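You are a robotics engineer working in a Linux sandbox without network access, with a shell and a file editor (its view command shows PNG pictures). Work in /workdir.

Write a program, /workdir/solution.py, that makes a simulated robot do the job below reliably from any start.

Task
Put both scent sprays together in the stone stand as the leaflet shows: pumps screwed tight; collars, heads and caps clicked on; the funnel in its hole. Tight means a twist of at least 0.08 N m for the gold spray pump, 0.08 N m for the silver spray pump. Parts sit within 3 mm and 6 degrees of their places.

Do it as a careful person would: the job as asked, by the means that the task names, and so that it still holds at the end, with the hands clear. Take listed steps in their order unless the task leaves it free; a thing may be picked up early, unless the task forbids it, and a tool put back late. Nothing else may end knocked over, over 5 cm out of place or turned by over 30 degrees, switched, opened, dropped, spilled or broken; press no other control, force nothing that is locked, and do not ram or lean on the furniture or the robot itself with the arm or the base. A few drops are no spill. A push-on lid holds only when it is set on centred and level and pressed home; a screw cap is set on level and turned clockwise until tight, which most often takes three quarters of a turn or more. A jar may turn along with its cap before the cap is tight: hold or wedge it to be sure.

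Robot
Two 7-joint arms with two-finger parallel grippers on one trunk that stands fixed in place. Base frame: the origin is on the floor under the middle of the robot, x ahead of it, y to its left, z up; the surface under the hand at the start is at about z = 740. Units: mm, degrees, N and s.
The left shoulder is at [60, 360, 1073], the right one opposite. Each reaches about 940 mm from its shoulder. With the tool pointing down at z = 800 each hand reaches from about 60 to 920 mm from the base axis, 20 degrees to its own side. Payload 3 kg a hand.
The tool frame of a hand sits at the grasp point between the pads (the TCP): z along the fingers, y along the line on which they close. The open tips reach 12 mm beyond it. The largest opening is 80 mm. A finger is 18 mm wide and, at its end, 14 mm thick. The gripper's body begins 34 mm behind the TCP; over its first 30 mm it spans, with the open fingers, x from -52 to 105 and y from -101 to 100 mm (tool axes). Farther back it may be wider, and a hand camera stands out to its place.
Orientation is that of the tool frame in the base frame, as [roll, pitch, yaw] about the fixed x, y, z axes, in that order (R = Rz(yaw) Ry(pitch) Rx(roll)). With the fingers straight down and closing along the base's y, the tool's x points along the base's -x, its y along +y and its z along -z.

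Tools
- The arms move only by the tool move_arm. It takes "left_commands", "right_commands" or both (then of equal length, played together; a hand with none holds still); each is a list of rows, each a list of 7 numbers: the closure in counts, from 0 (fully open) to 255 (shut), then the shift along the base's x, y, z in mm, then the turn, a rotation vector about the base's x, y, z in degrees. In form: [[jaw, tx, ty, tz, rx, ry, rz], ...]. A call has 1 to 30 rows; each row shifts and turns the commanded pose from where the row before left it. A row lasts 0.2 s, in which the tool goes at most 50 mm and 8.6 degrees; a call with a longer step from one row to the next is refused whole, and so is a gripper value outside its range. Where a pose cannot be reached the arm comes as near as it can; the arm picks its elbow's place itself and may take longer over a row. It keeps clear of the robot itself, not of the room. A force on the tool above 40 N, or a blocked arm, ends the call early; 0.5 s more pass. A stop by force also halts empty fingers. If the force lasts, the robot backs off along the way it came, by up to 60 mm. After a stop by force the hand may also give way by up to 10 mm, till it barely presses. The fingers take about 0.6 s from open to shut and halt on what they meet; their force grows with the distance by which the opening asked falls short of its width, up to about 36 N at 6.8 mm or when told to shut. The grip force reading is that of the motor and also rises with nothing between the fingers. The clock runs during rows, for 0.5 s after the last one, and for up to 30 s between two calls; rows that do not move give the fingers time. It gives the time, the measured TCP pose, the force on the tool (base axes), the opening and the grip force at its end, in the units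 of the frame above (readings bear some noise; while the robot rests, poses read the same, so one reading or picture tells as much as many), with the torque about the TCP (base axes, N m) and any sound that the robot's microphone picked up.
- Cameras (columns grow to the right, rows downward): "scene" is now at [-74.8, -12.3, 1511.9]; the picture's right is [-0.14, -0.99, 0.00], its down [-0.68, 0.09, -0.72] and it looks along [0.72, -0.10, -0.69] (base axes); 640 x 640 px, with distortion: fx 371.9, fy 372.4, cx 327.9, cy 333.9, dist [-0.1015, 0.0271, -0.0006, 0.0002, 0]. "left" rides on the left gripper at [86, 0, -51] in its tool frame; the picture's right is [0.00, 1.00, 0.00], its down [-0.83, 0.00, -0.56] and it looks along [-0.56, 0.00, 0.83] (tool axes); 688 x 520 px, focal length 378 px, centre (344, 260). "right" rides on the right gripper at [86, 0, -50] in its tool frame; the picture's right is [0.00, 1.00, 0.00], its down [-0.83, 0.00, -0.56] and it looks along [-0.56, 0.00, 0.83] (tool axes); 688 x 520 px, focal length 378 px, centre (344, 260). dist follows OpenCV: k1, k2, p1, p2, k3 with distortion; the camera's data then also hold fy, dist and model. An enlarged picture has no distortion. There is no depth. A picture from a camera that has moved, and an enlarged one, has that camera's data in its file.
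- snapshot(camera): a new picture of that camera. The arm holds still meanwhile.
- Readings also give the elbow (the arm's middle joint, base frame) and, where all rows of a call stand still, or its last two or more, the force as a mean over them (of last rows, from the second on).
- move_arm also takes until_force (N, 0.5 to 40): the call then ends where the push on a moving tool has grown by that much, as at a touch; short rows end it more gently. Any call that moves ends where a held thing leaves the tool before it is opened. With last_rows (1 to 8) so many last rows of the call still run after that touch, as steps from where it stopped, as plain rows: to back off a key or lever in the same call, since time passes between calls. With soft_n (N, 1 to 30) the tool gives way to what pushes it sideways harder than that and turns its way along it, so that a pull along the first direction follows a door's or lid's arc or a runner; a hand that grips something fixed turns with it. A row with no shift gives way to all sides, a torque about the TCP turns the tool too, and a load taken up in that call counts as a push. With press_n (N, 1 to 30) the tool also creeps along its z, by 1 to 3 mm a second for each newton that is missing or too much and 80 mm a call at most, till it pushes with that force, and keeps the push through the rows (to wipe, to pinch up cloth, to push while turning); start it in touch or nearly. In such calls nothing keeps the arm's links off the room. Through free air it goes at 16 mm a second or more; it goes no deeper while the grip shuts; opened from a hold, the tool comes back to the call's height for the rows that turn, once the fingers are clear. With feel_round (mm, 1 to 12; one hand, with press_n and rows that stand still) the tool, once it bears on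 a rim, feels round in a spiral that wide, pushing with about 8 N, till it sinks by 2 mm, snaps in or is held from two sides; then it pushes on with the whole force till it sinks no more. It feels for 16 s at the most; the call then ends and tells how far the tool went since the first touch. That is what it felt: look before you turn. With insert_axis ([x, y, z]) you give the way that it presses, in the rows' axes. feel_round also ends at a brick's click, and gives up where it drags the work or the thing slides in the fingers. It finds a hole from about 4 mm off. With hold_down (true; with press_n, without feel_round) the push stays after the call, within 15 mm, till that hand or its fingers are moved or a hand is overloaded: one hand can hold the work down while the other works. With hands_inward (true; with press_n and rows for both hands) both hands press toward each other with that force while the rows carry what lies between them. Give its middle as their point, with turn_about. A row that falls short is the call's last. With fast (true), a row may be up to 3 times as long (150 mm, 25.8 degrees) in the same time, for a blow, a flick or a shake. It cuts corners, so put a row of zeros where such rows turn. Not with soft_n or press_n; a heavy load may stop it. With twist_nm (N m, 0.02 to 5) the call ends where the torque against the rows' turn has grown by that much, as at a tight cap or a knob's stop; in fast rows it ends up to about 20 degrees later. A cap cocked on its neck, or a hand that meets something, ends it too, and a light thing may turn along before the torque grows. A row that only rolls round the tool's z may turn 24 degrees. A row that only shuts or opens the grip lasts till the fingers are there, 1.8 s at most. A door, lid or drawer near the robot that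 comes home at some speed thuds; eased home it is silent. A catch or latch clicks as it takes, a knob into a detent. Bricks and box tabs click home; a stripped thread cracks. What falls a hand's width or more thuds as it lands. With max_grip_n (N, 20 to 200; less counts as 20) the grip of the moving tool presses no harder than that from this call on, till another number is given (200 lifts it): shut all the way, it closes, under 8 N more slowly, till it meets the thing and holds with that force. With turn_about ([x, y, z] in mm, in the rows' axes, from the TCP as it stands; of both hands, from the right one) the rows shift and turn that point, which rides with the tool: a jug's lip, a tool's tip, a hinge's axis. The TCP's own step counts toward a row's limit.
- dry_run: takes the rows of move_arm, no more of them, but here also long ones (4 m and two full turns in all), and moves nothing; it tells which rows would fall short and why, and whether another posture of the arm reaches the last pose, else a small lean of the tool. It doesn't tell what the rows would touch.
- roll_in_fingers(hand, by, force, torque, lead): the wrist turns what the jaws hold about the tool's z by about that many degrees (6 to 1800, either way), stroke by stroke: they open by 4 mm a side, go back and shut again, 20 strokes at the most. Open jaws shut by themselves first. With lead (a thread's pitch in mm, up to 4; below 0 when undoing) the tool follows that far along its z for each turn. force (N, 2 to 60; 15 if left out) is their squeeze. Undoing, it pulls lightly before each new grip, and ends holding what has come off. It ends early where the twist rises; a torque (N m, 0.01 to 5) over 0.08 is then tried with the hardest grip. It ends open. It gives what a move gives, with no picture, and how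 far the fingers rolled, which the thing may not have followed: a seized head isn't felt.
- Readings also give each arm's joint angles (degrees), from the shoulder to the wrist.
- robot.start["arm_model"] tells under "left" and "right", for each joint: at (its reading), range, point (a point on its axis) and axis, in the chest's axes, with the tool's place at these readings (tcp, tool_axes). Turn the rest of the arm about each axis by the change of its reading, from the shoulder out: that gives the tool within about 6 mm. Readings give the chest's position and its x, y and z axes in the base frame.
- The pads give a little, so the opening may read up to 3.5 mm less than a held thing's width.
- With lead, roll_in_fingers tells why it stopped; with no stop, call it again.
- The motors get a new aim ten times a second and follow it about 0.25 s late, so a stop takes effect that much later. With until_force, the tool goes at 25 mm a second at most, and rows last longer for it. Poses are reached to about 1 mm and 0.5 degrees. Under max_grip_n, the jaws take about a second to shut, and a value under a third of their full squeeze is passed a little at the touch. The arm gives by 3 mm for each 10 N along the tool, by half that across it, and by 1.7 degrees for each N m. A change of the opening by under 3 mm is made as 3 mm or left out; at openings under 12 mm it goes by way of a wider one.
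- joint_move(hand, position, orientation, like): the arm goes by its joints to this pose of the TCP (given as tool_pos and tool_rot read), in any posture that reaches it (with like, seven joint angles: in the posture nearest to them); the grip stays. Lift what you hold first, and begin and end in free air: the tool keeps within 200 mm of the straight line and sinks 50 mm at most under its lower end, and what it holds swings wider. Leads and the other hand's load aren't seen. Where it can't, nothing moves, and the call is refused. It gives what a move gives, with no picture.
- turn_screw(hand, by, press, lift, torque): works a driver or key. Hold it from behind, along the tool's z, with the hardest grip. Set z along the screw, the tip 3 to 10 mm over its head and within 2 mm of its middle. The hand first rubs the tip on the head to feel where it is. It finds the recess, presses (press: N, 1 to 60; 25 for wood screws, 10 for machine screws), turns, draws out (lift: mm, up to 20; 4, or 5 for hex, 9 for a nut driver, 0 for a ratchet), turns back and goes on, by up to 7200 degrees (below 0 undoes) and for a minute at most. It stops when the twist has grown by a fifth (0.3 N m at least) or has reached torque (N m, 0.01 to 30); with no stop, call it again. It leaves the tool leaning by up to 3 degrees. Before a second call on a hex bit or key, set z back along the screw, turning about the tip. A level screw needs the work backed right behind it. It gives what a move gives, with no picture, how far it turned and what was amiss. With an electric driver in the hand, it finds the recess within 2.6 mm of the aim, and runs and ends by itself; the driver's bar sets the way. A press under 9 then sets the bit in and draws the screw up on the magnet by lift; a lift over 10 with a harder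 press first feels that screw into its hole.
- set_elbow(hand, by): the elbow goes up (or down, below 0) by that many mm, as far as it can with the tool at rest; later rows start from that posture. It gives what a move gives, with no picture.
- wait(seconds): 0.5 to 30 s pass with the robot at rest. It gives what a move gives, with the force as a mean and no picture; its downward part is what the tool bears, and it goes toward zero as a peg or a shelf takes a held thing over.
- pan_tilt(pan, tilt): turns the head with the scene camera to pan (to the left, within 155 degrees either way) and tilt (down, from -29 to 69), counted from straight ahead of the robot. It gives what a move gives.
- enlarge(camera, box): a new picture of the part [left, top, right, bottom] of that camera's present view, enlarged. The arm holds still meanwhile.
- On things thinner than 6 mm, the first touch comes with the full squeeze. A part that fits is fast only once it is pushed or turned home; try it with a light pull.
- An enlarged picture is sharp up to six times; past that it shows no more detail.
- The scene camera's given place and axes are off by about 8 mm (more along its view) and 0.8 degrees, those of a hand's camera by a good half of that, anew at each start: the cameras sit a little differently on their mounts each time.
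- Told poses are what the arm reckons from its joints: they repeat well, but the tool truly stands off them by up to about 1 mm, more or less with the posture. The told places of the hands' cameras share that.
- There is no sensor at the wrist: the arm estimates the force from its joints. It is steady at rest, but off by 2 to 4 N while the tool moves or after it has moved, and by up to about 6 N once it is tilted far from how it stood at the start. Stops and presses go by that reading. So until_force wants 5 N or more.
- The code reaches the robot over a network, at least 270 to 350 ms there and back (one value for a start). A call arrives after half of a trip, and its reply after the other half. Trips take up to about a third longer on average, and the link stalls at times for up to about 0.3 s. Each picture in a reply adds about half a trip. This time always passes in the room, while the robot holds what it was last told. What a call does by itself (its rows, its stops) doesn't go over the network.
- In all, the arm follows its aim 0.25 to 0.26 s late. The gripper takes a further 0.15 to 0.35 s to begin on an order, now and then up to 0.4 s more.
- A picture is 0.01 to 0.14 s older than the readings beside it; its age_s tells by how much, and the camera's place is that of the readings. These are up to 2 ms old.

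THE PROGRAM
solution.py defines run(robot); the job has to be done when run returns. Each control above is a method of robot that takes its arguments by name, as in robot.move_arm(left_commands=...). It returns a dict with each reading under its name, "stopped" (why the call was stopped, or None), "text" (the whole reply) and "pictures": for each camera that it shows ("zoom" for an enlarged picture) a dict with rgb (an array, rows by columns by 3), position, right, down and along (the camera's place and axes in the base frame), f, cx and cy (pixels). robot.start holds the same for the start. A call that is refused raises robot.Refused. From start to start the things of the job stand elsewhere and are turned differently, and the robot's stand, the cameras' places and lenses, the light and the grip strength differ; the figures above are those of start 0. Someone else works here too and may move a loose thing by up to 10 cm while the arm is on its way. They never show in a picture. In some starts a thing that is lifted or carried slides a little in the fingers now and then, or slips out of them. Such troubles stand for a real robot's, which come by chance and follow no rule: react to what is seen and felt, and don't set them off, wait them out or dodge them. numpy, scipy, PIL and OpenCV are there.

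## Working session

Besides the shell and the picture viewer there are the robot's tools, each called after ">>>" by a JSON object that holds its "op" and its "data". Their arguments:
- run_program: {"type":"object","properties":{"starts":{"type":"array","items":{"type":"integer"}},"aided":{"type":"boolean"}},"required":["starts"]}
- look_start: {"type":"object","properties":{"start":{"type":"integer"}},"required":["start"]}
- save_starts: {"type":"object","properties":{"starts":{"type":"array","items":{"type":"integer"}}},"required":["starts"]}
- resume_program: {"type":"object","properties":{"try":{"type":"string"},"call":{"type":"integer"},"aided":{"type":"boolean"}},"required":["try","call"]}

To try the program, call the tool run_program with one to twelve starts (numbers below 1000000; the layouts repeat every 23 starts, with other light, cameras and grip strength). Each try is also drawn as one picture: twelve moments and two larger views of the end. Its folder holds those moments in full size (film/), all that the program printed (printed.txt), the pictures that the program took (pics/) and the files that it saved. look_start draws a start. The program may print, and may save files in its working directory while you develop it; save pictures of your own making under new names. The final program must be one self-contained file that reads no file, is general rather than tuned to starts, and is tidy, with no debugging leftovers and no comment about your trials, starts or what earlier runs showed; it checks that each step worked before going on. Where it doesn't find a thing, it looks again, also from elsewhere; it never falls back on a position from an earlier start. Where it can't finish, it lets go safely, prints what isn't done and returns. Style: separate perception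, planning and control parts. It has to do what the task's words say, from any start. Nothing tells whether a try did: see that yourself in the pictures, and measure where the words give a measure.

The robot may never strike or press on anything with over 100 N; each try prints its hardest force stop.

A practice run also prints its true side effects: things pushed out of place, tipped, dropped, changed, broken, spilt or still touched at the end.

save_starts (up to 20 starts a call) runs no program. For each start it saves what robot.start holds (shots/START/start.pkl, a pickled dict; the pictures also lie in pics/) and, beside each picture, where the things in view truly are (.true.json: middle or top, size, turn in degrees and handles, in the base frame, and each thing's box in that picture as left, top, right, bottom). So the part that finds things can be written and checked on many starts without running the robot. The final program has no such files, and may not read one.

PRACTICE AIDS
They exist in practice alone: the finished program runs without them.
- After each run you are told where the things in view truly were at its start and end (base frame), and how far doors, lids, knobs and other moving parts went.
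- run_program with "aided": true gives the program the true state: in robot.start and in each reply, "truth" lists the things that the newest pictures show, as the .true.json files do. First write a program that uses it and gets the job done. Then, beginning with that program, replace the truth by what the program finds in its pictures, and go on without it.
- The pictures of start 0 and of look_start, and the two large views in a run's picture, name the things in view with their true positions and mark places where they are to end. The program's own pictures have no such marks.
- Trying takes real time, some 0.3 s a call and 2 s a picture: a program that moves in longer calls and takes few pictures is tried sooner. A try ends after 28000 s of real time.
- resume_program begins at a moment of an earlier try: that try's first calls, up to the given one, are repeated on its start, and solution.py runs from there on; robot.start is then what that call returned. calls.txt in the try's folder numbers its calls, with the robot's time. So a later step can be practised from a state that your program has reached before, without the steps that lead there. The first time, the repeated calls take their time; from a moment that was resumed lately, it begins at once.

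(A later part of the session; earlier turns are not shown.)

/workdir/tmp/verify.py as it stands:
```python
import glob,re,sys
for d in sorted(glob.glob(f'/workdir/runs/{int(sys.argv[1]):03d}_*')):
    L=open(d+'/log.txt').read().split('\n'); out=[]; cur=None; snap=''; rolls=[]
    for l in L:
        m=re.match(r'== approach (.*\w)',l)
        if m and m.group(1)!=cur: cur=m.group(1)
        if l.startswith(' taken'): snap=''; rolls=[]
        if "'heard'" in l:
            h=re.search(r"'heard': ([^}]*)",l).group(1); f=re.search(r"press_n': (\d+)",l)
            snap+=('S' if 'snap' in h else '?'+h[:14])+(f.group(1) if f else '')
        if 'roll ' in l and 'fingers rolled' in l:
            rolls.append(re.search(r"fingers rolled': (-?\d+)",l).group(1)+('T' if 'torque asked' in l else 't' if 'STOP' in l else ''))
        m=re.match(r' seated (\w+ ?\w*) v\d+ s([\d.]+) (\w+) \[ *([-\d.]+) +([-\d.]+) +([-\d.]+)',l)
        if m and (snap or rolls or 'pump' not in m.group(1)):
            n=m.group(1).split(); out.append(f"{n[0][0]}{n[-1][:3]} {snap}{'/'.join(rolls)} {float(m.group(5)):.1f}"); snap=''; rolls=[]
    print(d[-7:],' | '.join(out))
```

```bash
cd /workdir && cat src/30_plan.py
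```

```text
# =============================================================================
# 3. Planning
# =============================================================================
# The fingers always close along a level line, so five numbers give a hand's pose: x, y, z, yaw
# and tilt. At yaw 0 the camera is on the robot's side; a tilt over 0 lowers the camera.

DOWN = np.diag([-1.0, 1.0, -1.0])
YAWS = np.arange(0.0, 360.0, 15.0)
FINGER_SKIN, PALM_SKIN = skin(FINGER.pieces, 4.5), skin(HAND_BODY, 11)
BALL = 62 * np.vstack([ring(0.7, -0.7, 8), ring(0.97, -0.25, 12), -UP])
EYE = np.array([86.0, 0.0, -51.0])
REST, REST_JOINTS = np.array([380.0, 520, 1050, 10, 0]), [-27, -33, 0, 154, 0, 59, -17]


def hand_axes(yaw, tilt):
    return Rotation.from_euler("yz", np.stack([-tilt, yaw], axis=-1), degrees=True).as_matrix() @ DOWN


def hand_pose(spec):
    return pose(spec[:3], hand_axes(spec[3], spec[4]))


def raised(spec, by):
    return spec + (0, 0, by, 0, 0)


def difference(specs, other):
    change = specs - other
    change[..., 3:] = wrapped(change[..., 3:])
    return change


class Reach:
    """What an arm can reach, roughly. Only a dry run tells for sure."""

    def __init__(self, side):
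        self.sign = 1 if side == "left" else -1
        self.shoulder = np.array([60.0, 360.0 * self.sign, 1073.0])
        self.rest = self.on_side(REST)

    def on_side(self, spec):
        """A pose given for the left hand, mirrored for the right one."""
        return self.unwound(spec * (1, self.sign, 1, self.sign, 1))

    def twist(self, specs):
        """How far the last joint is from the middle of its range."""
        bearing = np.degrees(np.arctan2(specs[..., 1] - self.shoulder[1], specs[..., 0] - self.shoulder[0]))
        return wrapped(specs[..., 3] - bearing + 45 * self.sign), bearing - 45 * self.sign

    def unwound(self, specs):
        """The same poses, with yaws between which the last joint can turn."""
        specs = np.array(specs, float)
        specs[..., 3] = sum(self.twist(specs))
        return specs

    def joints(self, specs):
        """The places of the hand's root and of the wrist."""
        along = hand_axes(specs[:, 3], specs[:, 4])[:, :, 2]
        root = specs[:, :3] - 207 * along
        inward = self.shoulder - root
        inward -= along * (inward * along).sum(axis=1, keepdims=True)
        return root, root + 88 * inward / np.linalg.norm(inward, axis=1, keepdims=True)

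    def effort(self, specs):
        """A cost that grows as the arm nears the end of its reach, of a joint's range or a straight wrist."""
        span = self.joints(specs)[1] - self.shoulder
        stretch, twist = np.linalg.norm(span, axis=1), np.abs(self.twist(specs)[0])
        outward = span[:, :2] / np.linalg.norm(span[:, :2], axis=1, keepdims=True)
        along = hand_axes(specs[:, 3], specs[:, 4])[:, :, 2]
        forearm_dip = 12 + np.degrees(np.arccos(np.minimum((393 ** 2 + stretch ** 2 - 327 ** 2) / (786 * stretch), 1))
                                      - np.arcsin(span[:, 2] / stretch))
        bend = np.degrees(np.arctan2(-along[:, 2], (along[:, :2] * outward).sum(axis=1))) - forearm_dip
        cost = twist / 300 + sum(np.maximum(excess, 0) ** 2
                                 for excess in ((stretch - 560) / 90, (twist - 90) / 45, (20 - bend) / 12))
        return np.where((stretch < 712) & (stretch > 300) & (twist < 152) & (bend > -15), cost, np.inf)

    def underside(self, specs):
        """Points on the underside of the wrist and the forearm."""
        root, wrist = self.joints(specs)
        centres = [(2 * root + specs[:, :3]) / 3 + (0, 0, 12), root, wrist]
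        centres += [wrist + share * (self.shoulder - wrist) for share in (0.1, 0.2)]
        return np.concatenate([centre[:, None] + BALL for centre in centres], axis=1)


class Relief:
    """The height of the things over each point of the table, with margins of three widths round them."""

    CELL, ORIGIN, CELLS = 2.0, np.array([150.0, -800.0]), (520, 800)

    def __init__(self, things, exact=()):
        heights, exact_heights = self.heights(things), self.heights(exact)
        self.tight, self.safe, self.roomy = (
            np.maximum(cv2.dilate(heights, cv2.getStructuringElement(cv2.MORPH_ELLIPSE, (cells, cells))), exact_heights)
            for cells in (3, 7, 17))

    def heights(self, things):
        heights = np.full(self.CELLS, TABLE, np.float32)
        for piece, place in [(piece, thing.pose) for thing in things for piece in thing.shape.pieces]:
            corners = self.cells(apply(place, piece.corners))
            cells = grid(*[np.arange(max(low - 1, 0), min(high + 2, count))
                           for low, high, count in zip(corners.min(axis=0), corners.max(axis=0), self.CELLS)])
            normals = piece.planes[:, :3] @ place[:3, :3].T
            outside = (self.ORIGIN + (cells + 0.5) * self.CELL - place[:2, 3]) @ normals[:, :2].T + piece.planes[:, 3]
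            outside -= np.linalg.norm(normals[:, :2], axis=1)
            upward = normals[:, 2] > -1e-3
            limits = place[2, 3] - outside / np.where(upward, np.maximum(normals[:, 2], 1e-3), normals[:, 2])
            top, bottom = limits[:, upward].min(axis=1), limits[:, ~upward].max(axis=1)
            index = tuple(cells[top > bottom].astype(int).T)
            highest = apply(place, piece.corners)[:, 2].max()
            heights[index] = np.maximum(heights[index], np.minimum(top[top > bottom], highest))
        return heights

    def cells(self, points):
        return np.clip(((points[..., :2] - self.ORIGIN) / self.CELL).astype(int), 0, np.array(self.CELLS) - 1)

    def gap(self, points, heights):
        """How high the lowest of each set of points is over one of the three maps."""
        cells = self.cells(points)
        return (points[..., 2] - heights[cells[..., 0], cells[..., 1]]).min(axis=-1)

    def room_at(self, points):
        """How far the points are from the nearest thing, seen from above."""
        room = self.CELL * cv2.distanceTransform((self.tight <= TABLE).astype(np.uint8), cv2.DIST_L2, 3)
        return room[tuple(self.cells(points).T)]

    def free_places(self, count):
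        """Places on the table that are far from all things and lie between the arms."""
        places = grid(np.arange(360, 740, 20), spaced(340, 20))
        rooms = self.room_at(places)
        merit = np.where(rooms > 60, np.minimum(rooms, 130) - np.linalg.norm(places - (500, 0), axis=1) / 5, -np.inf)
        chosen = []
        while len(chosen) < count and np.isfinite(merit.max()):
            chosen.append(places[merit.argmax()])
            merit[np.linalg.norm(places - chosen[-1], axis=1) < 90] = -np.inf
        return chosen


def in_room(specs, points):
    """Points of the tool frame, in the room, for each of several hand poses."""
    return points @ hand_axes(specs[:, 3], specs[:, 4]).swapaxes(1, 2) + specs[:, None, :3]


def finger_skins(opening):
    return np.vstack([apply(place, FINGER_SKIN) for place in finger_poses(opening)])


@dataclass
class Grip:
    """How a part lies in the hand."""
    origin: np.ndarray  # the part's origin in the tool frame
    slant: float        # the hand's tilt when the part is upright
    width: float
    cost: float = 0.0
    spin: float = 0.0   # how far a square part is turned against the hand

    @classmethod
    def of_held(cls, part, width):
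        axis, side = part.offset[:3, 2], part.offset[:3, 1]
        slant = math.degrees(math.atan2(-axis[0], -axis[2]))
        spin = heading(turn([0, -slant, 0]) @ DOWN @ side) if part.kind.period else 0
        return cls(part.offset[:3, 3], slant, width, spin=wrapped(spin, 90))

    def specs(self, facings):
        """The hand's poses that put the part as the facings say."""
        yaw, tilt = facings[:, 3] - self.spin, wrapped(self.slant - facings[:, 4])
        return np.column_stack([facings[:, :3] - hand_axes(yaw, tilt) @ self.origin, yaw, tilt])


def facings_of(kind, place, yaws=YAWS):
    """The ways for a hand to face a part, in rows of: its origin, the yaw, its lean that way, a cost."""
    axis = place[:3, 2]
    if 20 < lean_of(place) < 160:
        yaws = heading(axis) + np.array([0.0, 180.0])
    elif kind.period:
        yaws = heading(place[:3, 0]) + np.arange(0.0, 360.0, kind.period)
    leans = np.degrees(np.arctan2(axis[0] * np.cos(np.radians(yaws)) + axis[1] * np.sin(np.radians(yaws)), axis[2]))
    return np.column_stack([np.tile(place[:3, 3], (len(yaws), 1)), yaws, leans, np.zeros(len(yaws))])


def facing_near(kind, place, yaw):
    facings = facings_of(kind, place, np.array([yaw]))
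    return facings[[np.abs(wrapped(facings[:, 3] - yaw)).argmin()]]


@functools.cache
def grips_of(kind):
    """All grips in which the pads bear well on a part and nothing else of the hand touches it."""
    grips, surface = [], skin(kind.shape.pieces, 3.5)
    for (low, high, width), slant in itertools.product(kind.zones, spaced(172.5, 7.5)):
        axes = turn([0, -slant, 0]) @ DOWN
        pads = grid((0, 3, -3, 5.5, -5.5), [0], np.arange(low - 4.25, high + 8, max(1.5, (high - low) / 8)))
        origins = PAD_MIDDLE * UP - pads @ axes
        line = (np.linspace(low, high, 40)[:, None] * UP) @ axes + origins[:, None] - PAD_MIDDLE * UP
        borne = (np.abs(line).max(axis=2) < PAD_HALF - 0.7).mean(axis=1) * (high - low)
        best = min(high - low, 2 * PAD_HALF - 1.4)
        for pad, origin, length in zip(pads, origins, borne):
            points = surface @ axes + origin
            at_finger = np.column_stack([points[:, 0], np.abs(points[:, 1]) - width / 2 - 2.4, points[:, 2]])
            if (length > 0.5 * best and all(piece.distance(at_finger).min() > 1.8 for piece in FINGER.pieces)
                    and all(piece.distance(points).min() > 4 for piece in HAND_BODY)):
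                cost = 3 * max(1 - length / best, 0) + abs(pad[0]) / 4 + abs(pad[2] - high + PAD_HALF) / 40
                grips.append(Grip(origin, slant, width, cost + 3 * (high - low < 6)))
    return grips


def pinches_of(part):
    """Rough grips round a part's hub and the facings for them, for where no proper grip has room."""
    width = 1.4 * part.kind.zones[0][2]
    grips = [Grip(PAD_MIDDLE * UP - lift * UP @ hand_axes(0, tilt), tilt, width, lift / 3)
             for tilt in spaced(45, 15) for lift in (0, 2.5, 5)]
    surface = apply(part.pose, skin(part.shape.pieces, 2)) - part.hub
    facings = []
    for yaw in YAWS:
        points = surface @ turn([0, 0, yaw])
        across = 2 * np.abs(points[np.abs(points[:, 0]) < PAD_HALF + 1, 1]).max()
        facings += [[*part.hub, yaw, 0, 8 * across / width - 5]] * int(across < width)
    return grips, np.reshape(facings, (-1, 6))


@dataclass
class Move:
    """One way to take a part somewhere. 'start' is None if it is held already, 'end' if it stays."""
    arm: object
    grip: Grip
    start: np.ndarray
    end: np.ndarray
    aim: str    # "seat", "stopover", or "away" in a rough grip

    def grip_pose(self, part):
        """The hand's pose for this grip, with the part where it was last seen."""
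        if self.aim == "away":
            return self.grip.specs(np.array([[*part.hub, self.start[3], 0, 0]]))[0]
        return self.grip.specs(facing_near(part.kind, part.pose, self.start[3]))[0]


ASIDE = ("stopover", "away")
ANYWHERE = ("seat", *ASIDE)


class Planner:
    SPREAD, LET_GO, CLEARANCE = 15.0, 9.0, 16.0

    def __init__(self, world, arms):
        self.world, self.arms = world, arms
        self.shunned = {arm: [] for arm in arms}    # poses from which a step has failed

    def relief(self, part=None):
        """The things in the way of a hand that works on a part. Its own flacon needs no margin."""
        others = [item for item in self.world.known() if item is not part]
        own = self.world.with_riders(part.base) if part and part.base.base else []
        return Relief([item for item in others if item not in own], [item for item in others if item in own])

    def crowding(self, relief, specs, opening, target, spare):
        """The cost of hand poses that are near to things, or from which a target can't be seen."""
        cost = np.full(len(specs), np.inf)
        fingers = in_room(specs, finger_skins(opening + 2 * spare))
        free = np.flatnonzero(relief.gap(fingers, relief.tight) > 1.2 + spare)
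        palm = in_room(specs[free], PALM_SKIN)
        near = np.minimum(relief.gap(fingers[free], relief.roomy), relief.gap(palm, relief.roomy) - 8) < 0
        eyes = in_room(specs[free], EYE[None])
        sight = eyes + np.linspace(0, 0.9, 21)[:, None] * (target[free, None] - eyes)
        cost[free] = near + 1.5 * sum(relief.gap(line, relief.tight) < 0 for line in (sight, sight[:, :16]))
        cost[free[relief.gap(palm, relief.safe) < 2 + spare]] = np.inf
        return cost

    def cheapest_pose(self, relief, grip, facings, opening, focus, barred, spare=0.0):
        """For each arm, the cost of its best pose with this grip, and that pose."""
        specs = grip.specs(facings)
        usable = np.abs(specs[:, 4]) < 63
        specs, facings = specs[usable], facings[usable]
        best = {arm: (np.inf, None) for arm in barred}
        if not len(specs):
            return best
        costs = facings[:, 5] + (specs[:, 4] / 30) ** 2
        costs += self.crowding(relief, specs, opening, facings[:, :3] + focus * UP, spare)
        for arm in barred:
            total = costs + arm.reach.effort(specs) + np.linalg.norm(arm.reach.unwound(specs) - arm.spec, axis=1) / 1500
            total[relief.gap(arm.reach.underside(specs), relief.roomy) < 0] = np.inf
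            for spec, cost in [(spec, np.inf) for spec in barred[arm]] + [(spec, 2) for spec in self.shunned[arm]]:
                total[(np.abs(difference(specs, spec)) < (30, 30, 30, 20, 10)).all(axis=1)] += cost
            best[arm] = total.min(), arm.reach.unwound(specs[total.argmin()])
        return best

    def cheapest_move(self, part, aim, grips, starts, ends, barred):
        """The best of these grips, from one of the first facings to one of the second.

        'barred' holds the arms to choose from, each with the poses that it is known not to reach.
        """
        kind, relief = part.kind, self.relief(part)
        sides = [facings for facings in (starts, ends) if facings is not None]

        def bound(grip):
            return grip.cost + sum((f[:, 5] + (wrapped(grip.slant - f[:, 4]) / 30) ** 2).min() for f in sides)

        best_cost, best = 30.0, None
        for grip in sorted(grips, key=bound):
            if bound(grip) + 0.5 > best_cost:
                break
            picks = places = {arm: (0.0, None) for arm in barred}
            if starts is not None:
                picks = self.cheapest_pose(relief, grip, starts, grip.width + self.SPREAD, kind.hub, barred)
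            if ends is not None and min(cost for cost, _ in picks.values()) < np.inf:
                places = self.cheapest_pose(relief, grip, ends, grip.width + self.LET_GO, kind.entry, barred,
                                            spare=-1.0 if starts is None else 1.0)
            for arm in barred:
                cost = grip.cost + picks[arm][0] + places[arm][0]
                if cost < best_cost:
                    best_cost, best = cost, Move(arm, grip, picks[arm][1], places[arm][1], aim)
        return best

    def stopovers(self, part):
        """Facings for a part at free places, from which it gets to its seat more easily."""
        kind, rows = part.kind, []
        seat_arms = [arm for arm in self.arms if math.dist(arm.reach.shoulder[:2], part.goal[:2, 3]) < 790] or self.arms
        leans = {lean: lean / 30 for lean in kind.leans if lean != 180}
        leans.update({105: 5.0, 20: 2.0} if 0 in leans else {105: 5.0})
        for place, (lean, cost) in itertools.product(self.relief(part).free_places(4), leans.items()):
            if lean < max(lean_of(part.pose), min(leans)) + 20:
                for yaw in YAWS:
                    next_grip = np.array([[*place, TABLE + 20, yaw, -min(lean, 45)]])
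                    onward = min(arm.reach.effort(next_grip if lean > 20 else next_grip * (1, 1, 1, 0, 0))[0]
                                 for arm in seat_arms)
                    origin = resting(kind, place, TABLE, yaw, lean)[:3, 3]
                    rows += [[*origin, yaw, lean, cost + onward], [*origin, yaw + 180, -lean, cost + onward]]
        rows = np.array(rows).reshape(-1, 6)
        return rows[np.isfinite(rows[:, 5])]

    def options(self, part):
        """What may be done with a part, best first: the aim, the grips, and the facings to start and end with."""
        kind, held = part.kind, part.carrier in self.arms
        grips = [Grip.of_held(part, part.carrier.opening + 1)] if held else grips_of(kind)
        starts = None if held else facings_of(kind, part.pose)
        if part.carrier is part.base and kind.fastening == "screw":
            # The hand turns about the part's axis, and its tips stay clear of the flacon all the way down.
            grips = [grip for grip in grips if grip.slant == 0 and abs(grip.origin[0]) < 0.1]
            starts = facings_of(kind, part.goal @ pose(-3 * UP))
        if part.carrier is part.base:
            yield "seat", grips, starts, None
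            return
        yield "seat", grips, starts, facings_of(kind, part.goal @ pose(kind.landing * UP))
        yield "stopover", grips, starts, self.stopovers(part)
        if not held:
            height = part.hub[2] - part.bottom + TABLE
            ends = [[*place, height, yaw, 0, 0] for place in self.relief(part).free_places(4) for yaw in YAWS]
            yield "away", *pinches_of(part), np.array(ends)

    def lookouts_at(self, position):
        """The arm that gets to a position most easily, and two poses there that look down from different sides."""
        specs = grid(*np.reshape(position, (3, 1)), YAWS, (0, 15, 30))
        costs = {arm: arm.reach.effort(specs) + (specs[:, 4] / 30) ** 2 for arm in self.arms}
        arm = min(costs, key=lambda arm: costs[arm].min())
        first = specs[costs[arm].argmin()]
        apart = np.minimum(np.abs(difference(specs, first)[:, 3]), 75)
        return arm, first, specs[(costs[arm] - apart / 8).argmin()]

    def boxed_in(self):
        """The parts that can't be gripped properly any more once the steps before them are done."""
        future, found = Planner(World(), self.arms), []
        for item, twin in zip(self.world.items, future.world.items):
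            twin.offset = item.pose if item.known else None
        for part, twin in zip(self.world.parts, future.world.parts):
            if twin.known and twin.base.known and not future.plan(twin, ("seat", "stopover")):
                found.append(part)
            twin.carrier, twin.offset = twin.base, pose(twin.seat)
        return found

    def hindrance(self, part):
        """The nearest loose part beside this one that can be moved aside, or None. A tall one hinders from afar."""
        gaps = {other: math.dist(other.hub[:2], part.hub[:2]) for other in self.world.loose() if other is not part}
        near = [other for other in gaps if gaps[other] < (130 if other.top > part.hub[2] + 25 else 60)]
        movable = (other for other in sorted(near, key=gaps.get) if other.base.known and self.plan(other, ASIDE))
        return next(movable, None)

    def drag(self, part):
        """A move in which the shut fingertips, set on a low part, draw it into the open; or None."""
        relief, corners = self.relief(part), apply(part.pose, part.shape.corners)
        if part.carrier is not None or part.top - part.bottom > 45:
            return None
        facings = grid(*corners[corners[:, 2] > part.top - 0.8].mean(axis=0)[:, None], YAWS, [0], [0])
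        shifts, barred = ring(40, 0, 24), {arm: [] for arm in self.arms}
        shift = shifts[(relief.room_at(part.hub + shifts) + relief.room_at(part.hub + shifts / 3)).argmax()]
        options = [(cost + abs(x) / 4, Move(arm, grip, spec, spec + (*shift, 0, 0), "away"))
                   for x in spaced(6, 3) for grip in [Grip(np.array([x, 0, FINGER_END]), 0, 0)]
                   for arm, (cost, spec) in self.cheapest_pose(relief, grip, facings, 0, 0, barred).items()
                   if cost < np.inf]
        return min(options, key=lambda option: option[0])[1] if options else None

    def plan(self, part, aims):
        """The next move for a part, or None."""
        barred = {arm: [] for arm in ([part.carrier] if part.carrier in self.arms else self.arms)}
        for aim, grips, starts, ends in self.options(part):
            possible = aim in aims and all(facings is None or len(facings) for facings in (starts, ends))
            for _ in range(25 * possible):
                move = self.cheapest_move(part, aim, grips, starts, ends, barred)
                if move is None:
                    break
                out_of_reach = self.first_out_of_reach(part, move)
                if out_of_reach is None:
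                    return move
                barred[move.arm].append(out_of_reach)
        return None

    def first_out_of_reach(self, part, move):
        """Tries a move in a dry run. Gives its start or its end, if the arm wouldn't get there."""
        arm, way = move.arm, [move.arm.spec]
        other = next(one for one in self.arms if one is not arm)
        load = apply(part.offset, part.shape.corners) if part.carrier is arm else None
        for spec, hover in ((move.start, 55), (move.end, part.kind.free + 14)):
            if spec is not None:
                leeway = (0, 0, 0, 0, math.copysign(3, spec[4]))
                way += [*self.route(arm, way[-1], raised(spec, hover), part, load), spec + leeway, spec]
                if not arm.can_follow(way[1:], other):
                    return spec
                load = apply(inverse(hand_pose(spec)) @ part.pose, part.shape.corners) if spec is move.start else None
        return None

    def route(self, arm, start, goal, part=None, load=None):
        """A way through free air for a hand that may carry a part (as points in the tool frame): up and across."""
        relief = Relief([item for item in self.world.known() if load is None or item is not part])
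        goal = arm.reach.unwound(goal)
        specs = np.linspace(start, goal, 2 + int(np.linalg.norm((goal - start) * (1, 1, 0, 2, 2)) / 10))
        specs[:, 2] = TABLE
        points = np.vstack([finger_skins(arm.opening), finger_skins(45), PALM_SKIN,
                            finger_skins(80) if load is None else load])
        # What is missing may stand anywhere.
        heights = np.maximum(relief.roomy, TABLE + TALLEST * (not all(item.known for item in self.world.parts)))
        level = TABLE + self.CLEARANCE - min(relief.gap(in_room(specs, points), heights).min(),
                                             relief.gap(arm.reach.underside(specs), heights).min())
        return [raised(spec, max(level - spec[2], 0)) for spec in (start, goal)]
```

>>> {"op": "run_program", "data": {"starts": [52,51,49,43,44,45,54,59,60,61,62,63]}}

```text
start 52: the program ran to its end; ended at 1065 s after 577 calls; force stops 0; side effects: none; picture: runs/038_start52/film.png
truly, at the start (base frame, mm): stone stand middle [658.0, 243.0, 753.0], turned 175.0 degrees; pink flacon middle [803.0, 213.0, 777.0], turned -113.0 degrees; blue flacon middle [856.0, 346.0, 777.0], turned -78.0 degrees; little funnel middle [785.0, -275.0, 800.0], turned -90.0 degrees; gold spray pump middle [732.0, 149.0, 751.0], turned -28.0 degrees; gold collar middle [641.0, 111.0, 747.0], turned -6.0 degrees; gold spray head middle [561.0, 108.0, 748.0], turned 109.0 degrees; red flacon cap middle [654.0, 1.0, 758.0], turned 34.0 degrees; silver spray pump middle [577.0, -213.0, 751.0], turned -118.0 degrees; silver collar middle [750.0, 62.0, 747.0], turned 129.0 degrees; silver spray head middle [650.0, -50.0, 748.0], turned -177.0 degrees; blue flacon cap middle [605.0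, -124.0, 758.0], turned 122.0 degrees; scent spray leaflet middle [974.0, -36.0, 873.0], turned -100.0 degrees
truly, at the end (base frame, mm): stone stand middle [658.0, 243.0, 753.0], turned 175.0 degrees; pink flacon middle [710.0, 238.0, 785.0], turned 175.0 degrees; blue flacon middle [640.0, 245.0, 785.0], turned -95.0 degrees; little funnel middle [588.0, 248.0, 768.0], turned -137.0 degrees; gold collar middle [710.0, 238.0, 818.0], turned 15.0 degrees; red flacon cap middle [710.0, 238.0, 833.0], turned 49.0 degrees; silver spray pump middle [640.0, 245.0, 798.0], turned 75.0 degrees; silver collar middle [640.0, 245.0, 818.0], turned 113.0 degrees; silver spray head middle [640.0, 245.0, 835.0], turned -117.0 degrees; blue flacon cap middle [640.0, 245.0, 833.0], turned 121.0 degrees
gold collar: it slipped out of the fingers
Both sprays are put together.

start 51: the program ran to its end; ended at 1028 s after 543 calls; force stops 0; side effects: none; picture: runs/038_start51/film.png
truly, at the start (base frame, mm): stone stand middle [484.0, -87.0, 753.0], turned -90.0 degrees; pink flacon middle [618.0, 23.0, 777.0], turned -126.0 degrees; blue flacon middle [530.0, 248.0, 777.0], turned 102.0 degrees; little funnel middle [735.0, -325.0, 800.0], turned -90.0 degrees; gold spray pump middle [618.0, 172.0, 751.0], turned -151.0 degrees; gold collar middle [714.0, 406.0, 747.0], turned 67.0 degrees; gold spray head middle [673.0, 80.0, 748.0], turned -29.0 degrees; red flacon cap middle [598.0, -99.0, 758.0], turned -99.0 degrees; silver spray pump middle [664.0, -242.0, 751.0], turned 44.0 degrees; silver collar middle [659.0, 288.0, 747.0], turned -77.0 degrees; silver spray head middle [581.0, 103.0, 748.0], turned -49.0 degrees; blue flacon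 cap middle [530.0, -331.0, 758.0], turned 149.0 degrees; scent spray leaflet middle [950.0, 5.0, 873.0], turned -88.0 degrees
truly, at the end (base frame, mm): stone stand middle [485.0, -87.0, 753.0], turned -90.0 degrees; pink flacon middle [485.0, -35.0, 785.0], turned -91.0 degrees; blue flacon middle [485.0, -105.0, 785.0], turned 88.0 degrees; little funnel middle [484.0, -157.0, 768.0], turned 120.0 degrees; gold spray pump middle [485.0, -35.0, 798.0], turned -121.0 degrees; gold collar middle [485.0, -35.0, 818.0], turned -13.0 degrees; gold spray head middle [485.0, -35.0, 835.0], turned -44.0 degrees; red flacon cap middle [485.0, -35.0, 833.0], turned -144.0 degrees; silver collar middle [485.0, -105.0, 818.0], turned -123.0 degrees; blue flacon cap middle [485.0, -105.0, 833.0], turned 180.0 degrees
gold collar: it slipped out of the fingers
Both sprays are put together.

start 49: the program ran to its end; ended at 889 s after 508 calls; force stops 1, the hardest at 40 N; side effects: none; picture: runs/038_start49/film.png
truly, at the start (base frame, mm): stone stand middle [520.0, 100.0, 753.0], turned 32.0 degrees; pink flacon middle [591.0, 332.0, 777.0], turned 6.0 degrees; blue flacon middle [730.0, 351.0, 777.0], turned 168.0 degrees; little funnel middle [735.0, -225.0, 800.0], turned -90.0 degrees; gold spray pump middle [597.0, -111.0, 751.0], turned 27.0 degrees; gold collar middle [687.0, 69.0, 747.0], turned -34.0 degrees; gold spray head middle [758.0, 134.0, 748.0], turned -117.0 degrees; red flacon cap middle [666.0, -214.0, 758.0], turned 51.0 degrees; silver spray pump middle [456.0, -86.0, 751.0], turned 21.0 degrees; silver collar middle [494.0, 307.0, 747.0], turned -7.0 degrees; silver spray head middle [737.0, 8.0, 748.0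], turned -38.0 degrees; blue flacon cap middle [671.0, -313.0, 758.0], turned 61.0 degrees; scent spray leaflet middle [939.0, 58.0, 873.0], turned -91.0 degrees
truly, at the end (base frame, mm): stone stand middle [520.0, 100.0, 753.0], turned 31.0 degrees; pink flacon middle [476.0, 74.0, 785.0], turned 31.0 degrees; blue flacon middle [535.0, 110.0, 785.0], turned 32.0 degrees; little funnel middle [580.0, 137.0, 768.0], turned -150.0 degrees; gold spray pump middle [476.0, 74.0, 798.0], turned -120.0 degrees; gold collar middle [476.0, 74.0, 818.0], turned -52.0 degrees; gold spray head middle [476.0, 74.0, 835.0], turned -147.0 degrees; red flacon cap middle [476.0, 74.0, 833.0], turned 19.0 degrees; silver spray pump middle [535.0, 110.0, 798.0], turned -104.0 degrees; silver collar middle [535.0, 110.0, 818.0], turned -37.0 degrees; silver spray head middle [535.0, 110.0, 835.0], turned -84.0 degrees; blue flacon cap middle [535.0, 110.0, 833.0], turned 105.0 degrees
Both sprays are put together.

start 43: the program ran to its end; ended at 1031 s after 542 calls; force stops 0; side effects: none; picture: runs/038_start43/film.png
truly, at the start (base frame, mm): stone stand middle [611.0, -127.0, 753.0], turned 82.0 degrees; pink flacon middle [777.0, 184.0, 777.0], turned 147.0 degrees; blue flacon middle [866.0, 310.0, 777.0], turned -98.0 degrees; little funnel middle [735.0, -325.0, 800.0], turned -90.0 degrees; gold spray pump middle [783.0, 67.0, 751.0], turned 62.0 degrees; gold collar middle [685.0, 193.0, 747.0], turned -56.0 degrees; gold spray head middle [601.0, 194.0, 748.0], turned 137.0 degrees; red flacon cap middle [624.0, 32.0, 758.0], turned 4.0 degrees; silver spray pump middle [743.0, -3.0, 751.0], turned 5.0 degrees; silver collar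 middle [594.0, 333.0, 747.0], turned -157.0 degrees; silver spray head middle [720.0, -78.0, 748.0], turned -174.0 degrees; blue flacon cap middle [498.0, -109.0, 758.0], turned 171.0 degrees
truly, at the end (base frame, mm): stone stand middle [611.0, -127.0, 753.0], turned 82.0 degrees; pink flacon middle [604.0, -179.0, 785.0], turned 82.0 degrees; blue flacon middle [614.0, -108.0, 785.0], turned 172.0 degrees; little funnel middle [621.0, -57.0, 768.0], turned -133.0 degrees; gold collar middle [604.0, -179.0, 818.0], turned -55.0 degrees; red flacon cap middle [604.0, -179.0, 833.0], turned 19.0 degrees; silver spray pump middle [614.0, -108.0, 798.0], turned -119.0 degrees; silver collar middle [614.0, -108.0, 818.0], turned -150.0 degrees; silver spray head middle [614.0, -108.0, 835.0], turned -177.0 degrees; blue flacon cap middle [614.0, -108.0, 833.0], turned 155.0 degrees
pink flacon: it slipped out of the fingers
red cap: it isn't between the fingers
Both sprays are put together.

start 44: the program ran to its end; ended at 1012 s after 557 calls; force stops 0; side effects: none; picture: runs/038_start44/film.png
truly, at the start (base frame, mm): stone stand middle [527.0, 35.0, 753.0], turned -76.0 degrees; pink flacon middle [772.0, 336.0, 777.0], turned 175.0 degrees; blue flacon middle [846.0, 418.0, 777.0], turned 166.0 degrees; little funnel middle [735.0, -175.0, 800.0], turned -90.0 degrees; gold spray pump middle [686.0, 45.0, 751.0], turned -164.0 degrees; gold collar middle [623.0, 380.0, 747.0], turned -24.0 degrees; gold spray head middle [806.0, 185.0, 748.0], turned -38.0 degrees; red flacon cap middle [613.0, -130.0, 758.0], turned -94.0 degrees; silver spray pump middle [683.0, -44.0, 750.0], turned -133.0 degrees; silver collar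 middle [658.0, 450.0, 747.0], turned -151.0 degrees; silver spray head middle [535.0, -89.0, 748.0], turned 6.0 degrees; blue flacon cap middle [690.0, -304.0, 758.0], turned -44.0 degrees
truly, at the end (base frame, mm): stone stand middle [527.0, 35.0, 753.0], turned -76.0 degrees; pink flacon middle [515.0, 86.0, 785.0], turned 104.0 degrees; blue flacon middle [532.0, 19.0, 785.0], turned -166.0 degrees; little funnel middle [545.0, -33.0, 768.0], turned -45.0 degrees; gold spray pump middle [515.0, 86.0, 798.0], turned 120.0 degrees; gold collar middle [515.0, 86.0, 818.0], turned -55.0 degrees; gold spray head middle [515.0, 86.0, 836.0], turned -128.0 degrees; red flacon cap middle [515.0, 86.0, 833.0], turned -48.0 degrees; silver collar middle [532.0, 19.0, 818.0], turned 163.0 degrees; blue flacon cap middle [532.0, 19.0, 833.0], turned 0.0 degrees
Both sprays are put together.

start 45: the program ran to its end; ended at 1130 s after 610 calls; force stops 1, the hardest at 40 N; side effects: none; picture: runs/038_start45/film.png
truly, at the start (base frame, mm): stone stand middle [640.0, 153.0, 753.0], turned -167.0 degrees; pink flacon middle [801.0, 420.0, 777.0], turned -75.0 degrees; blue flacon middle [566.0, 266.0, 777.0], turned -103.0 degrees; little funnel middle [735.0, -225.0, 800.0], turned -90.0 degrees; gold spray pump middle [495.0, -120.0, 751.0], turned -125.0 degrees; gold collar middle [753.0, 259.0, 747.0], turned -76.0 degrees; gold spray head middle [712.0, 68.0, 748.0], turned -160.0 degrees; red flacon cap middle [801.0, -62.0, 758.0], turned 48.0 degrees; silver spray pump middle [641.0, 16.0, 751.0], turned -60.0 degrees; silver collar middle [636.0, -65.0, 747.0], turned 100.0 degrees; blue flacon cap middle [662.0,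 -198.0, 758.0], turned 45.0 degrees; scent spray leaflet middle [947.0, 20.0, 873.0], turned -89.0 degrees
truly, at the end (base frame, mm): stone stand middle [641.0, 153.0, 753.0], turned -167.0 degrees; pink flacon middle [692.0, 165.0, 785.0], turned -167.0 degrees; blue flacon middle [624.0, 149.0, 785.0], turned -77.0 degrees; little funnel middle [572.0, 138.0, 768.0], turned -61.0 degrees; gold spray pump middle [692.0, 165.0, 798.0], turned 61.0 degrees; gold collar middle [692.0, 165.0, 818.0], turned -75.0 degrees; gold spray head middle [692.0, 165.0, 835.0], turned -130.0 degrees; red flacon cap middle [692.0, 165.0, 833.0], turned -109.0 degrees; silver spray pump middle [624.0, 149.0, 798.0], turned 89.0 degrees; silver collar middle [624.0, 149.0, 818.0], turned 113.0 degrees; silver spray head middle [624.0, 149.0, 836.0], turned 161.0 degrees; blue flacon cap middle [624.0, 149.0, 833.0], turned 90.0 degrees
red cap: it slipped out of the fingers
red cap: the fingers shut to 26.6 mm, not on the part
red cap: it slipped out of the fingers
Both sprays are put together.

start 54: the program ran to its end; ended at 930 s after 503 calls; force stops 0; side effects: none; picture: runs/038_start54/film.png
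truly, at the start (base frame, mm): stone stand middle [711.0, 71.0, 753.0], turned 171.0 degrees; pink flacon middle [596.0, 232.0, 777.0], turned 72.0 degrees; blue flacon middle [733.0, 296.0, 777.0], turned 102.0 degrees; little funnel middle [735.0, -225.0, 800.0], turned -90.0 degrees; gold spray pump middle [518.0, 71.0, 751.0], turned -146.0 degrees; gold collar middle [438.0, 232.0, 747.0], turned 109.0 degrees; gold spray head middle [518.0, 284.0, 748.0], turned 38.0 degrees; red flacon cap middle [626.0, -237.0, 758.0], turned 92.0 degrees; silver spray pump middle [567.0, -45.0, 751.0], turned -103.0 degrees; silver collar middle [790.0, 233.0, 747.0], turned -36.0 degrees; silver spray head middle [738.0, 164.0, 748.0], turned -110.0 degrees; blue flacon cap middle [780.0, -71.0, 758.0], turned -5.0 degrees
truly, at the end (base frame, mm): stone stand middle [712.0, 70.0, 753.0], turned 170.0 degrees; pink flacon middle [763.0, 61.0, 785.0], turned 169.0 degrees; blue flacon middle [694.0, 73.0, 785.0], turned 171.0 degrees; little funnel middle [643.0, 82.0, 768.0], turned -30.0 degrees; gold spray pump middle [763.0, 61.0, 798.0], turned -91.0 degrees; gold collar middle [763.0, 61.0, 818.0], turned 163.0 degrees; gold spray head middle [763.0, 61.0, 835.0], turned 130.0 degrees; red flacon cap middle [763.0, 61.0, 833.0], turned 91.0 degrees; silver spray pump middle [694.0, 73.0, 798.0], turned -29.0 degrees; silver collar middle [694.0, 73.0, 818.0], turned -68.0 degrees; silver spray head middle [694.0, 73.0, 836.0], turned -125.0 degrees; blue flacon cap middle [694.0, 73.0, 833.0], turned 26.0 degrees
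gold collar: it slipped out of the fingers
Both sprays are put together.

start 59: the program ran to its end; ended at 927 s after 503 calls; force stops 0; side effects: none; picture: runs/038_start59/film.png
truly, at the start (base frame, mm): stone stand middle [709.0, -14.0, 753.0], turned -141.0 degrees; pink flacon middle [855.0, 323.0, 777.0], turned -125.0 degrees; blue flacon middle [663.0, 202.0, 777.0], turned 172.0 degrees; little funnel middle [735.0, -275.0, 800.0], turned -90.0 degrees; gold spray pump middle [566.0, -345.0, 751.0], turned 68.0 degrees; gold collar middle [675.0, 265.0, 747.0], turned 164.0 degrees; gold spray head middle [802.0, 111.0, 748.0], turned 40.0 degrees; red flacon cap middle [490.0, -168.0, 758.0], turned 35.0 degrees; silver spray pump middle [537.0, 116.0, 751.0], turned -75.0 degrees; silver collar middle [581.0, 214.0, 747.0], turned 28.0 degrees; silver spray head middle [820.0, 272.0, 748.0], turned 22.0 degrees; blue flacon cap middle [492.0, 10.0, 758.0], turned -90.0 degrees
truly, at the end (base frame, mm): stone stand middle [709.0, -14.0, 753.0], turned -141.0 degrees; pink flacon middle [750.0, 19.0, 785.0], turned -139.0 degrees; blue flacon middle [695.0, -26.0, 785.0], turned 129.0 degrees; little funnel middle [655.0, -58.0, 768.0], turned -34.0 degrees; gold collar middle [750.0, 19.0, 818.0], turned 179.0 degrees; red flacon cap middle [750.0, 19.0, 833.0], turned 81.0 degrees; silver spray pump middle [695.0, -26.0, 798.0], turned -45.0 degrees; silver collar middle [695.0, -26.0, 818.0], turned 59.0 degrees; silver spray head middle [695.0, -26.0, 835.0], turned -9.0 degrees; blue flacon cap middle [695.0, -26.0, 833.0], turned 16.0 degrees
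Both sprays are put together.

start 60: the program ran to its end; ended at 924 s after 497 calls; force stops 0; side effects: none; picture: runs/038_start60/film.png
truly, at the start (base frame, mm): stone stand middle [633.0, 63.0, 753.0], turned -171.0 degrees; pink flacon middle [684.0, 333.0, 777.0], turned 98.0 degrees; blue flacon middle [910.0, 430.0, 777.0], turned 28.0 degrees; little funnel middle [785.0, -125.0, 800.0], turned -90.0 degrees; gold spray pump middle [808.0, 265.0, 751.0], turned 52.0 degrees; gold collar middle [592.0, 262.0, 747.0], turned -132.0 degrees; gold spray head middle [533.0, 268.0, 748.0], turned -129.0 degrees; red flacon cap middle [496.0, -14.0, 758.0], turned -73.0 degrees; silver spray pump middle [653.0, -75.0, 751.0], turned 93.0 degrees; silver collar middle [476.0, 356.0, 747.0], turned -125.0 degrees; silver spray head middle [688.0, -121.0, 748.0], turned -89.0 degrees; blue flacon cap middle [706.0, -40.0, 758.0], turned 48.0 degrees
truly, at the end (base frame, mm): stone stand middle [633.0, 63.0, 753.0], turned -171.0 degrees; pink flacon middle [685.0, 71.0, 785.0], turned 99.0 degrees; blue flacon middle [615.0, 61.0, 785.0], turned 9.0 degrees; little funnel middle [564.0, 52.0, 768.0], turned -120.0 degrees; gold collar middle [685.0, 71.0, 818.0], turned -149.0 degrees; red flacon cap middle [685.0, 71.0, 833.0], turned -60.0 degrees; silver spray pump middle [615.0, 61.0, 798.0], turned -30.0 degrees; silver collar middle [615.0, 61.0, 818.0], turned -171.0 degrees; silver spray head middle [615.0, 61.0, 835.0], turned -44.0 degrees; blue flacon cap middle [615.0, 61.0, 833.0], turned 18.0 degrees
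blue flacon: there is no room for the hand
blue flacon: there is no room for the hand
blue flacon: there is no room for the hand
blue flacon: the blue flacon isn't where it was
Both sprays are put together.

start 61: the program ran to its end; ended at 908 s after 526 calls; force stops 0; side effects: none; picture: runs/038_start61/film.png
truly, at the start (base frame, mm): stone stand middle [764.0, 240.0, 753.0], turned 90.0 degrees; pink flacon middle [563.0, 348.0, 777.0], turned -98.0 degrees; blue flacon middle [815.0, 404.0, 777.0], turned -58.0 degrees; little funnel middle [785.0, -125.0, 800.0], turned -90.0 degrees; gold spray pump middle [675.0, 94.0, 751.0], turned -139.0 degrees; gold collar middle [444.0, 286.0, 747.0], turned -139.0 degrees; gold spray head middle [668.0, -190.0, 748.0], turned 115.0 degrees; red flacon cap middle [599.0, 165.0, 758.0], turned 57.0 degrees; silver spray pump middle [676.0, 181.0, 751.0], turned 52.0 degrees; silver collar middle [642.0, 263.0, 747.0], turned -79.0 degrees; silver spray head middle [670.0, 312.0, 748.0], turned 138.0 degrees; blue flacon cap middle [506.0, 114.0, 758.0], turned 155.0 degrees
truly, at the end (base frame, mm): stone stand middle [764.0, 240.0, 753.0], turned 90.0 degrees; pink flacon middle [764.0, 188.0, 785.0], turned 0.0 degrees; blue flacon middle [765.0, 258.0, 785.0], turned 180.0 degrees; little funnel middle [765.0, 310.0, 768.0], turned -104.0 degrees; gold collar middle [764.0, 188.0, 818.0], turned 101.0 degrees; red flacon cap middle [764.0, 188.0, 833.0], turned 88.0 degrees; silver collar middle [765.0, 258.0, 818.0], turned -50.0 degrees; blue flacon cap middle [765.0, 258.0, 833.0], turned 169.0 degrees
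Both sprays are put together.

start 62: the program ran to its end; ended at 819 s after 472 calls; force stops 0; side effects: none; picture: runs/038_start62/film.png
truly, at the start (base frame, mm): stone stand middle [708.0, -31.0, 753.0], turned 174.0 degrees; pink flacon middle [656.0, 360.0, 777.0], turned -153.0 degrees; blue flacon middle [617.0, 65.0, 777.0], turned -83.0 degrees; little funnel middle [735.0, -225.0, 800.0], turned -90.0 degrees; gold spray pump middle [706.0, 175.0, 751.0], turned 70.0 degrees; gold collar middle [757.0, 267.0, 747.0], turned -22.0 degrees; gold spray head middle [648.0, 199.0, 748.0], turned 99.0 degrees; red flacon cap middle [675.0, -214.0, 758.0], turned -26.0 degrees; silver spray pump middle [510.0, -157.0, 751.0], turned -33.0 degrees; silver collar middle [771.0, 57.0, 747.0], turned 114.0 degrees; silver spray head middle [540.0, 130.0, 748.0], turned 42.0 degrees; blue flacon cap middle [552.0, -70.0, 758.0], turned -136.0 degrees; scent spray leaflet middle [950.0, 111.0, 873.0], turned -96.0 degrees
truly, at the end (base frame, mm): stone stand middle [708.0, -31.0, 753.0], turned 174.0 degrees; pink flacon middle [760.0, -37.0, 785.0], turned -96.0 degrees; blue flacon middle [690.0, -30.0, 785.0], turned -6.0 degrees; little funnel middle [639.0, -24.0, 768.0], turned -75.0 degrees; gold spray pump middle [760.0, -37.0, 798.0], turned -90.0 degrees; gold collar middle [760.0, -37.0, 818.0], turned 8.0 degrees; gold spray head middle [760.0, -37.0, 835.0], turned 128.0 degrees; red flacon cap middle [760.0, -37.0, 833.0], turned 17.0 degrees; silver spray pump middle [690.0, -30.0, 798.0], turned -44.0 degrees; silver collar middle [690.0, -30.0, 818.0], turned 112.0 degrees; silver spray head middle [690.0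, -30.0, 835.0], turned 41.0 degrees; blue flacon cap middle [690.0, -30.0, 833.0], turned -151.0 degrees
Both sprays are put together.

start 63: the program ran to its end; ended at 857 s after 487 calls; force stops 0; side effects: none; picture: runs/038_start63/film.png
truly, at the start (base frame, mm): stone stand middle [730.0, 135.0, 753.0], turned 86.0 degrees; pink flacon middle [707.0, 369.0, 777.0], turned 179.0 degrees; blue flacon middle [784.0, 279.0, 777.0], turned -27.0 degrees; little funnel middle [785.0, -175.0, 800.0], turned -90.0 degrees; gold spray pump middle [546.0, 87.0, 751.0], turned -163.0 degrees; gold collar middle [605.0, 443.0, 747.0], turned 155.0 degrees; gold spray head middle [593.0, 304.0, 748.0], turned -117.0 degrees; red flacon cap middle [585.0, -144.0, 758.0], turned -165.0 degrees; silver spray pump middle [627.0, -214.0, 751.0], turned 4.0 degrees; silver collar middle [852.0, 305.0, 747.0], turned -165.0 degrees; silver spray head middle [829.0, 207.0, 748.0], turned 176.0 degrees; blue flacon cap middle [648.0, -32.0, 758.0], turned -22.0 degrees
truly, at the end (base frame, mm): stone stand middle [730.0, 135.0, 753.0], turned 86.0 degrees; pink flacon middle [727.0, 83.0, 785.0], turned 176.0 degrees; blue flacon middle [732.0, 154.0, 785.0], turned -94.0 degrees; little funnel middle [735.0, 205.0, 768.0], turned -136.0 degrees; red flacon cap middle [727.0, 83.0, 833.0], turned -150.0 degrees; silver collar middle [732.0, 154.0, 818.0], turned 149.0 degrees; blue flacon cap middle [732.0, 154.0, 833.0], turned -7.0 degrees
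Both sprays are put together.
```

```bash
cd /workdir && python3 tmp/verify.py 38; grep -n "PRINT\|^== \|^plan" runs/038_start60/log.txt | head -50
```

```text
start43 pfla  0.8 | bfla  1.0 | gpum 942T/90/49T/34T 0.4 | spum 979/30T/90/90/59T 0.2 | gcol S24 0.4 | scol S24 0.5 | ghea S18 0.6 | shea S18 0.4 | rcap S18 0.6 | bcap S18 0.5 | ffun  -0.7
start44 pfla  0.6 | bfla  1.0 | gpum 890T/11T/32T -0.0 | spum 814/90/2T/12T/48T 0.1 | gcol S18 0.1 | scol S18 0.1 | ghea S18 0.5 | shea S24 0.3 | rcap S18 0.4 | bcap S18 0.3 | ffun  -1.1
start45 pfla  0.6 | bfla  0.6 | gpum 927T/49T/49T -0.0 | spum 922T/94/90/18T/90 0.8 | gcol S24 0.5 | scol S24 0.4 | ghea S18 0.3 | shea S18 0.8 | rcap S18 0.6 | bcap S18 -0.1 | ffun  0.2
start49 pfla  -0.5 | bfla  1.3 | gpum 945T/49T/49T 0.2 | spum 893T/56T/55T 0.2 | gcol S24 0.6 | scol S18 0.3 | ghea S24 0.4 | shea S18 0.3 | rcap S24 0.1 | bcap S24 0.3 | ffun  -0.5
start51 pfla  0.3 | bfla  0.2 | gpum 925T/49T/48T 0.1 | spum 963/90/90/90/90/90/90/90 0.5 | gcol S18 0.2 | scol S24 0.2 | ghea S18 0.4 | shea S18 0.4 | rcap S24 -0.0 | bcap S24 2.8 | ffun  -0.1
start52 pfla  0.3 | bfla  0.3 | gpum 915T/90/90/90/90/90/70T 0.3 | spum 930/90/33T/90/38T -0.0 | gcol S18 0.4 | scol S18 0.4 | ghea S24 1.0 | shea S18 0.2 | rcap S24 3.2 | bcap S18 0.4 | ffun  -0.7
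start54 pfla  0.8 | bfla  0.8 | gpum 920T/12T/20T 0.1 | spum 904T/12T/12T 0.1 | gcol S18 0.2 | scol S18 0.4 | ghea S18 0.3 | shea S18 1.2 | rcap S24 0.7 | bcap S24 -0.1 | ffun  -0.3
start59 pfla  0.2 | bfla  0.2 | gpum 894T/11T/12T -0.6 | spum 927T/23T/24T 0.2 | gcol S24 0.5 | scol S18 0.4 | ghea S18 0.5 | shea S24 0.3 | rcap S18 0.9 | bcap S18 0.1 | ffun  -0.4
start60 pfla  -0.0 | bfla  0.5 | gpum 914T/29T/23T -0.2 | spum 925T/48T/48T 0.1 | gcol S24 0.4 | scol S18 0.1 | ghea S24 0.5 | shea S18 0.2 | rcap S18 0.2 | bcap S18 0.2 | ffun  -0.2
start61 pfla  0.5 | bfla  -0.3 | gpum 923T/24T/23T 0.1 | spum 881/63T/27T/28T 0.1 | gcol S18 0.6 | scol S18 0.1 | ghea S18 0.5 | shea S18 0.3 | rcap S24 3.2 | bcap S18 0.3 | ffun  -0.7
start62 pfla  0.8 | bfla  1.3 | gpum 906T/23T/28T -0.1 | spum 901T/12T/40T 0.4 | gcol S18 0.1 | scol S18 0.1 | ghea S24 0.5 | shea S18 0.3 | rcap S18 3.5 | bcap S18 0.1 | ffun  -0.1
start63 pfla  0.4 | bfla  0.2 | gpum 925T/49T/49T -0.5 | spum 956/39T/49T/49T 0.3 | gcol S18 0.5 | scol S18 0.3 | ghea S24 0.6 | shea S18 0.3 | rcap S18 2.8 | bcap S24 0.3 | ffun  -0.5
23:plan pink flacon: left seat slant 7.5 o[ 6.46  0.   52.08] c0.0 start [683.  335.2 792.4 -82.2   7.5] end [683.8  73.1 799.9 -80.6   7.5] 
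24:plan blue flacon: NONE (1.9s)
25:plan gold pump: left seat slant 52.5 o[44.78  0.   41.14] c0.9 start [ 793.3  247.7  755.7 -128.1  -37.7] end [683.9  78.1 825.6 -90.   52.5] (1.1s)
26:plan silver pump: right seat slant -52.5 o[-43.26   0.    43.13] c2.2 start [654.3 -97.6 758.1  92.9  38. ] end [608.   65.2 825.6 150.  -52.5] 
27:plan gold collar: left seat slant 0.0 o[ 0.    0.   19.25] c1.4 start [591.1 262.9 759.1 -60.   -0. ] end [683.9  72.7 828.7 -75.   -0. ] 
28:plan silver collar: left seat slant -7.5 o[-2.12  0.   19.11] c1.4 start [475.7 358.4 759.2 -30.   -7.5] end [614.9  60.8 828.7 -75.   -7.5] 
29:plan gold head: left seat slant 0.0 o[ 0.    0.   13.75] c0.7 start [532.  268.6 753.6 -60.   -0. ] end [683.9  72.7 840.2 -75.   -0. ] 
30:plan silver head: right seat slant 0.0 o[ 0.    0.   13.75] c0.7 start [ 688.3 -119.   753.7   30.     0. ] end [614.8  61.2 840.2  75.    0. ] 
31:plan red cap: left seat slant 0.0 o[ 0.    0.   29.75] c0.2 start [495.9 -13.4 769.7 -90.   -0. ] end [683.9  72.7 843.2 -75.   -0. ] 
32:plan blue cap: left seat slant 7.5 o[ 3.49  0.   29.52] c0.2 start [705.7 -38.2 769.6 -30.    7.5] end [614.5  61.5 843.2 -45.    7.5] 
33:plan funnel: right seat slant -15.0 o[-5.97  0.   36.86] c0.9 start [ 780.4 -120.5  819.6  165.   -15. ] end [559.9  53.7 787.6 165.  -15. ] (2.2s)
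34:== boxed_in ['blue flacon'] (8.9s)
35:== approach blue flacon 
36:plan blue flacon: NONE (1.0s)
37:PRINT blue flacon: there is no room for the hand
38:== approach blue flacon 
39:plan blue flacon: NONE 
40:PRINT blue flacon: there is no room for the hand
41:== approach blue flacon 
42:plan blue flacon: NONE 
43:PRINT blue flacon: there is no room for the hand
44:== approach pink flacon 
45:plan pink flacon: left seat slant 7.5 o[ 6.46  0.   52.08] c0.0 start [683.  335.2 792.4 -82.2   7.5] end [683.8  73.1 799.9 -80.6   7.5] 
55:== deliver left pink flacon
56:plan pink flacon: left seat slant 7.5 o[ 6.75 -0.12 51.66] c0.0 start None end [684.   72.8 799.5 -81.1   7.5] 
61:== line_up left pink flacon -80.6 21 0.5
70:== inspect left pink flacon
73:== approach blue flacon 
74:plan blue flacon: NONE (1.6s)
75:== look_from_above blue flacon
78:PRINT blue flacon: the blue flacon isn't where it was
82:== approach blue flacon 
83:plan blue flacon: left away slant 30.0 o[0. 0. 3.] c0.0 start [908.2 433.2 776.5 -30.   30. ] end [ 421.1  141.1  776.6 -135.    30. ] (1.4s)
95:== set_down left blue flacon 
106:== approach blue flacon 
107:plan blue flacon: left seat slant -7.5 o[-6.46  0.   52.08] c0.0 start [419.4 138.1 792.8 -77.7  -6.9] end [615.   60.2 800.    9.3  -7.5] 
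117:== deliver left blue flacon
118:plan blue flacon: left seat slant -7.9 o[-7.43 -0.18 51.48] c0.0 start None end [614.3  60.3 799.5   9.3  -7.9] 
123:== line_up left blue flacon 9.3 21 0.5
132:== inspect left blue flacon
135:== approach gold pump 
136:plan gold pump: left seat slant 52.5 o[44.78  0.   41.14] c0.9 start [ 793.3  247.7  755.7 -128.1  -37.7] end [683.3  76.7 825.6 -90.   52.5] 
147:== deliver left gold pump
148:plan gold pump: left seat slant 52.4 o[44.48 -0.23 40.44] c0.0 start None end [683.6  76.2 825.  -90.   52.4] 
153:== line_up left gold pump -90.0 64 1.0
157:== line_up left gold pump -90.0 23 0.5
180:== inspect left gold pump
186:== approach gold pump 
187:plan gold pump: left seat slant 0.0 o[ 0.  0. 65.] c1.1 start [683.1  71.9 823.2 -75.   -0. ] end None 
189:== inspect left gold pump
```

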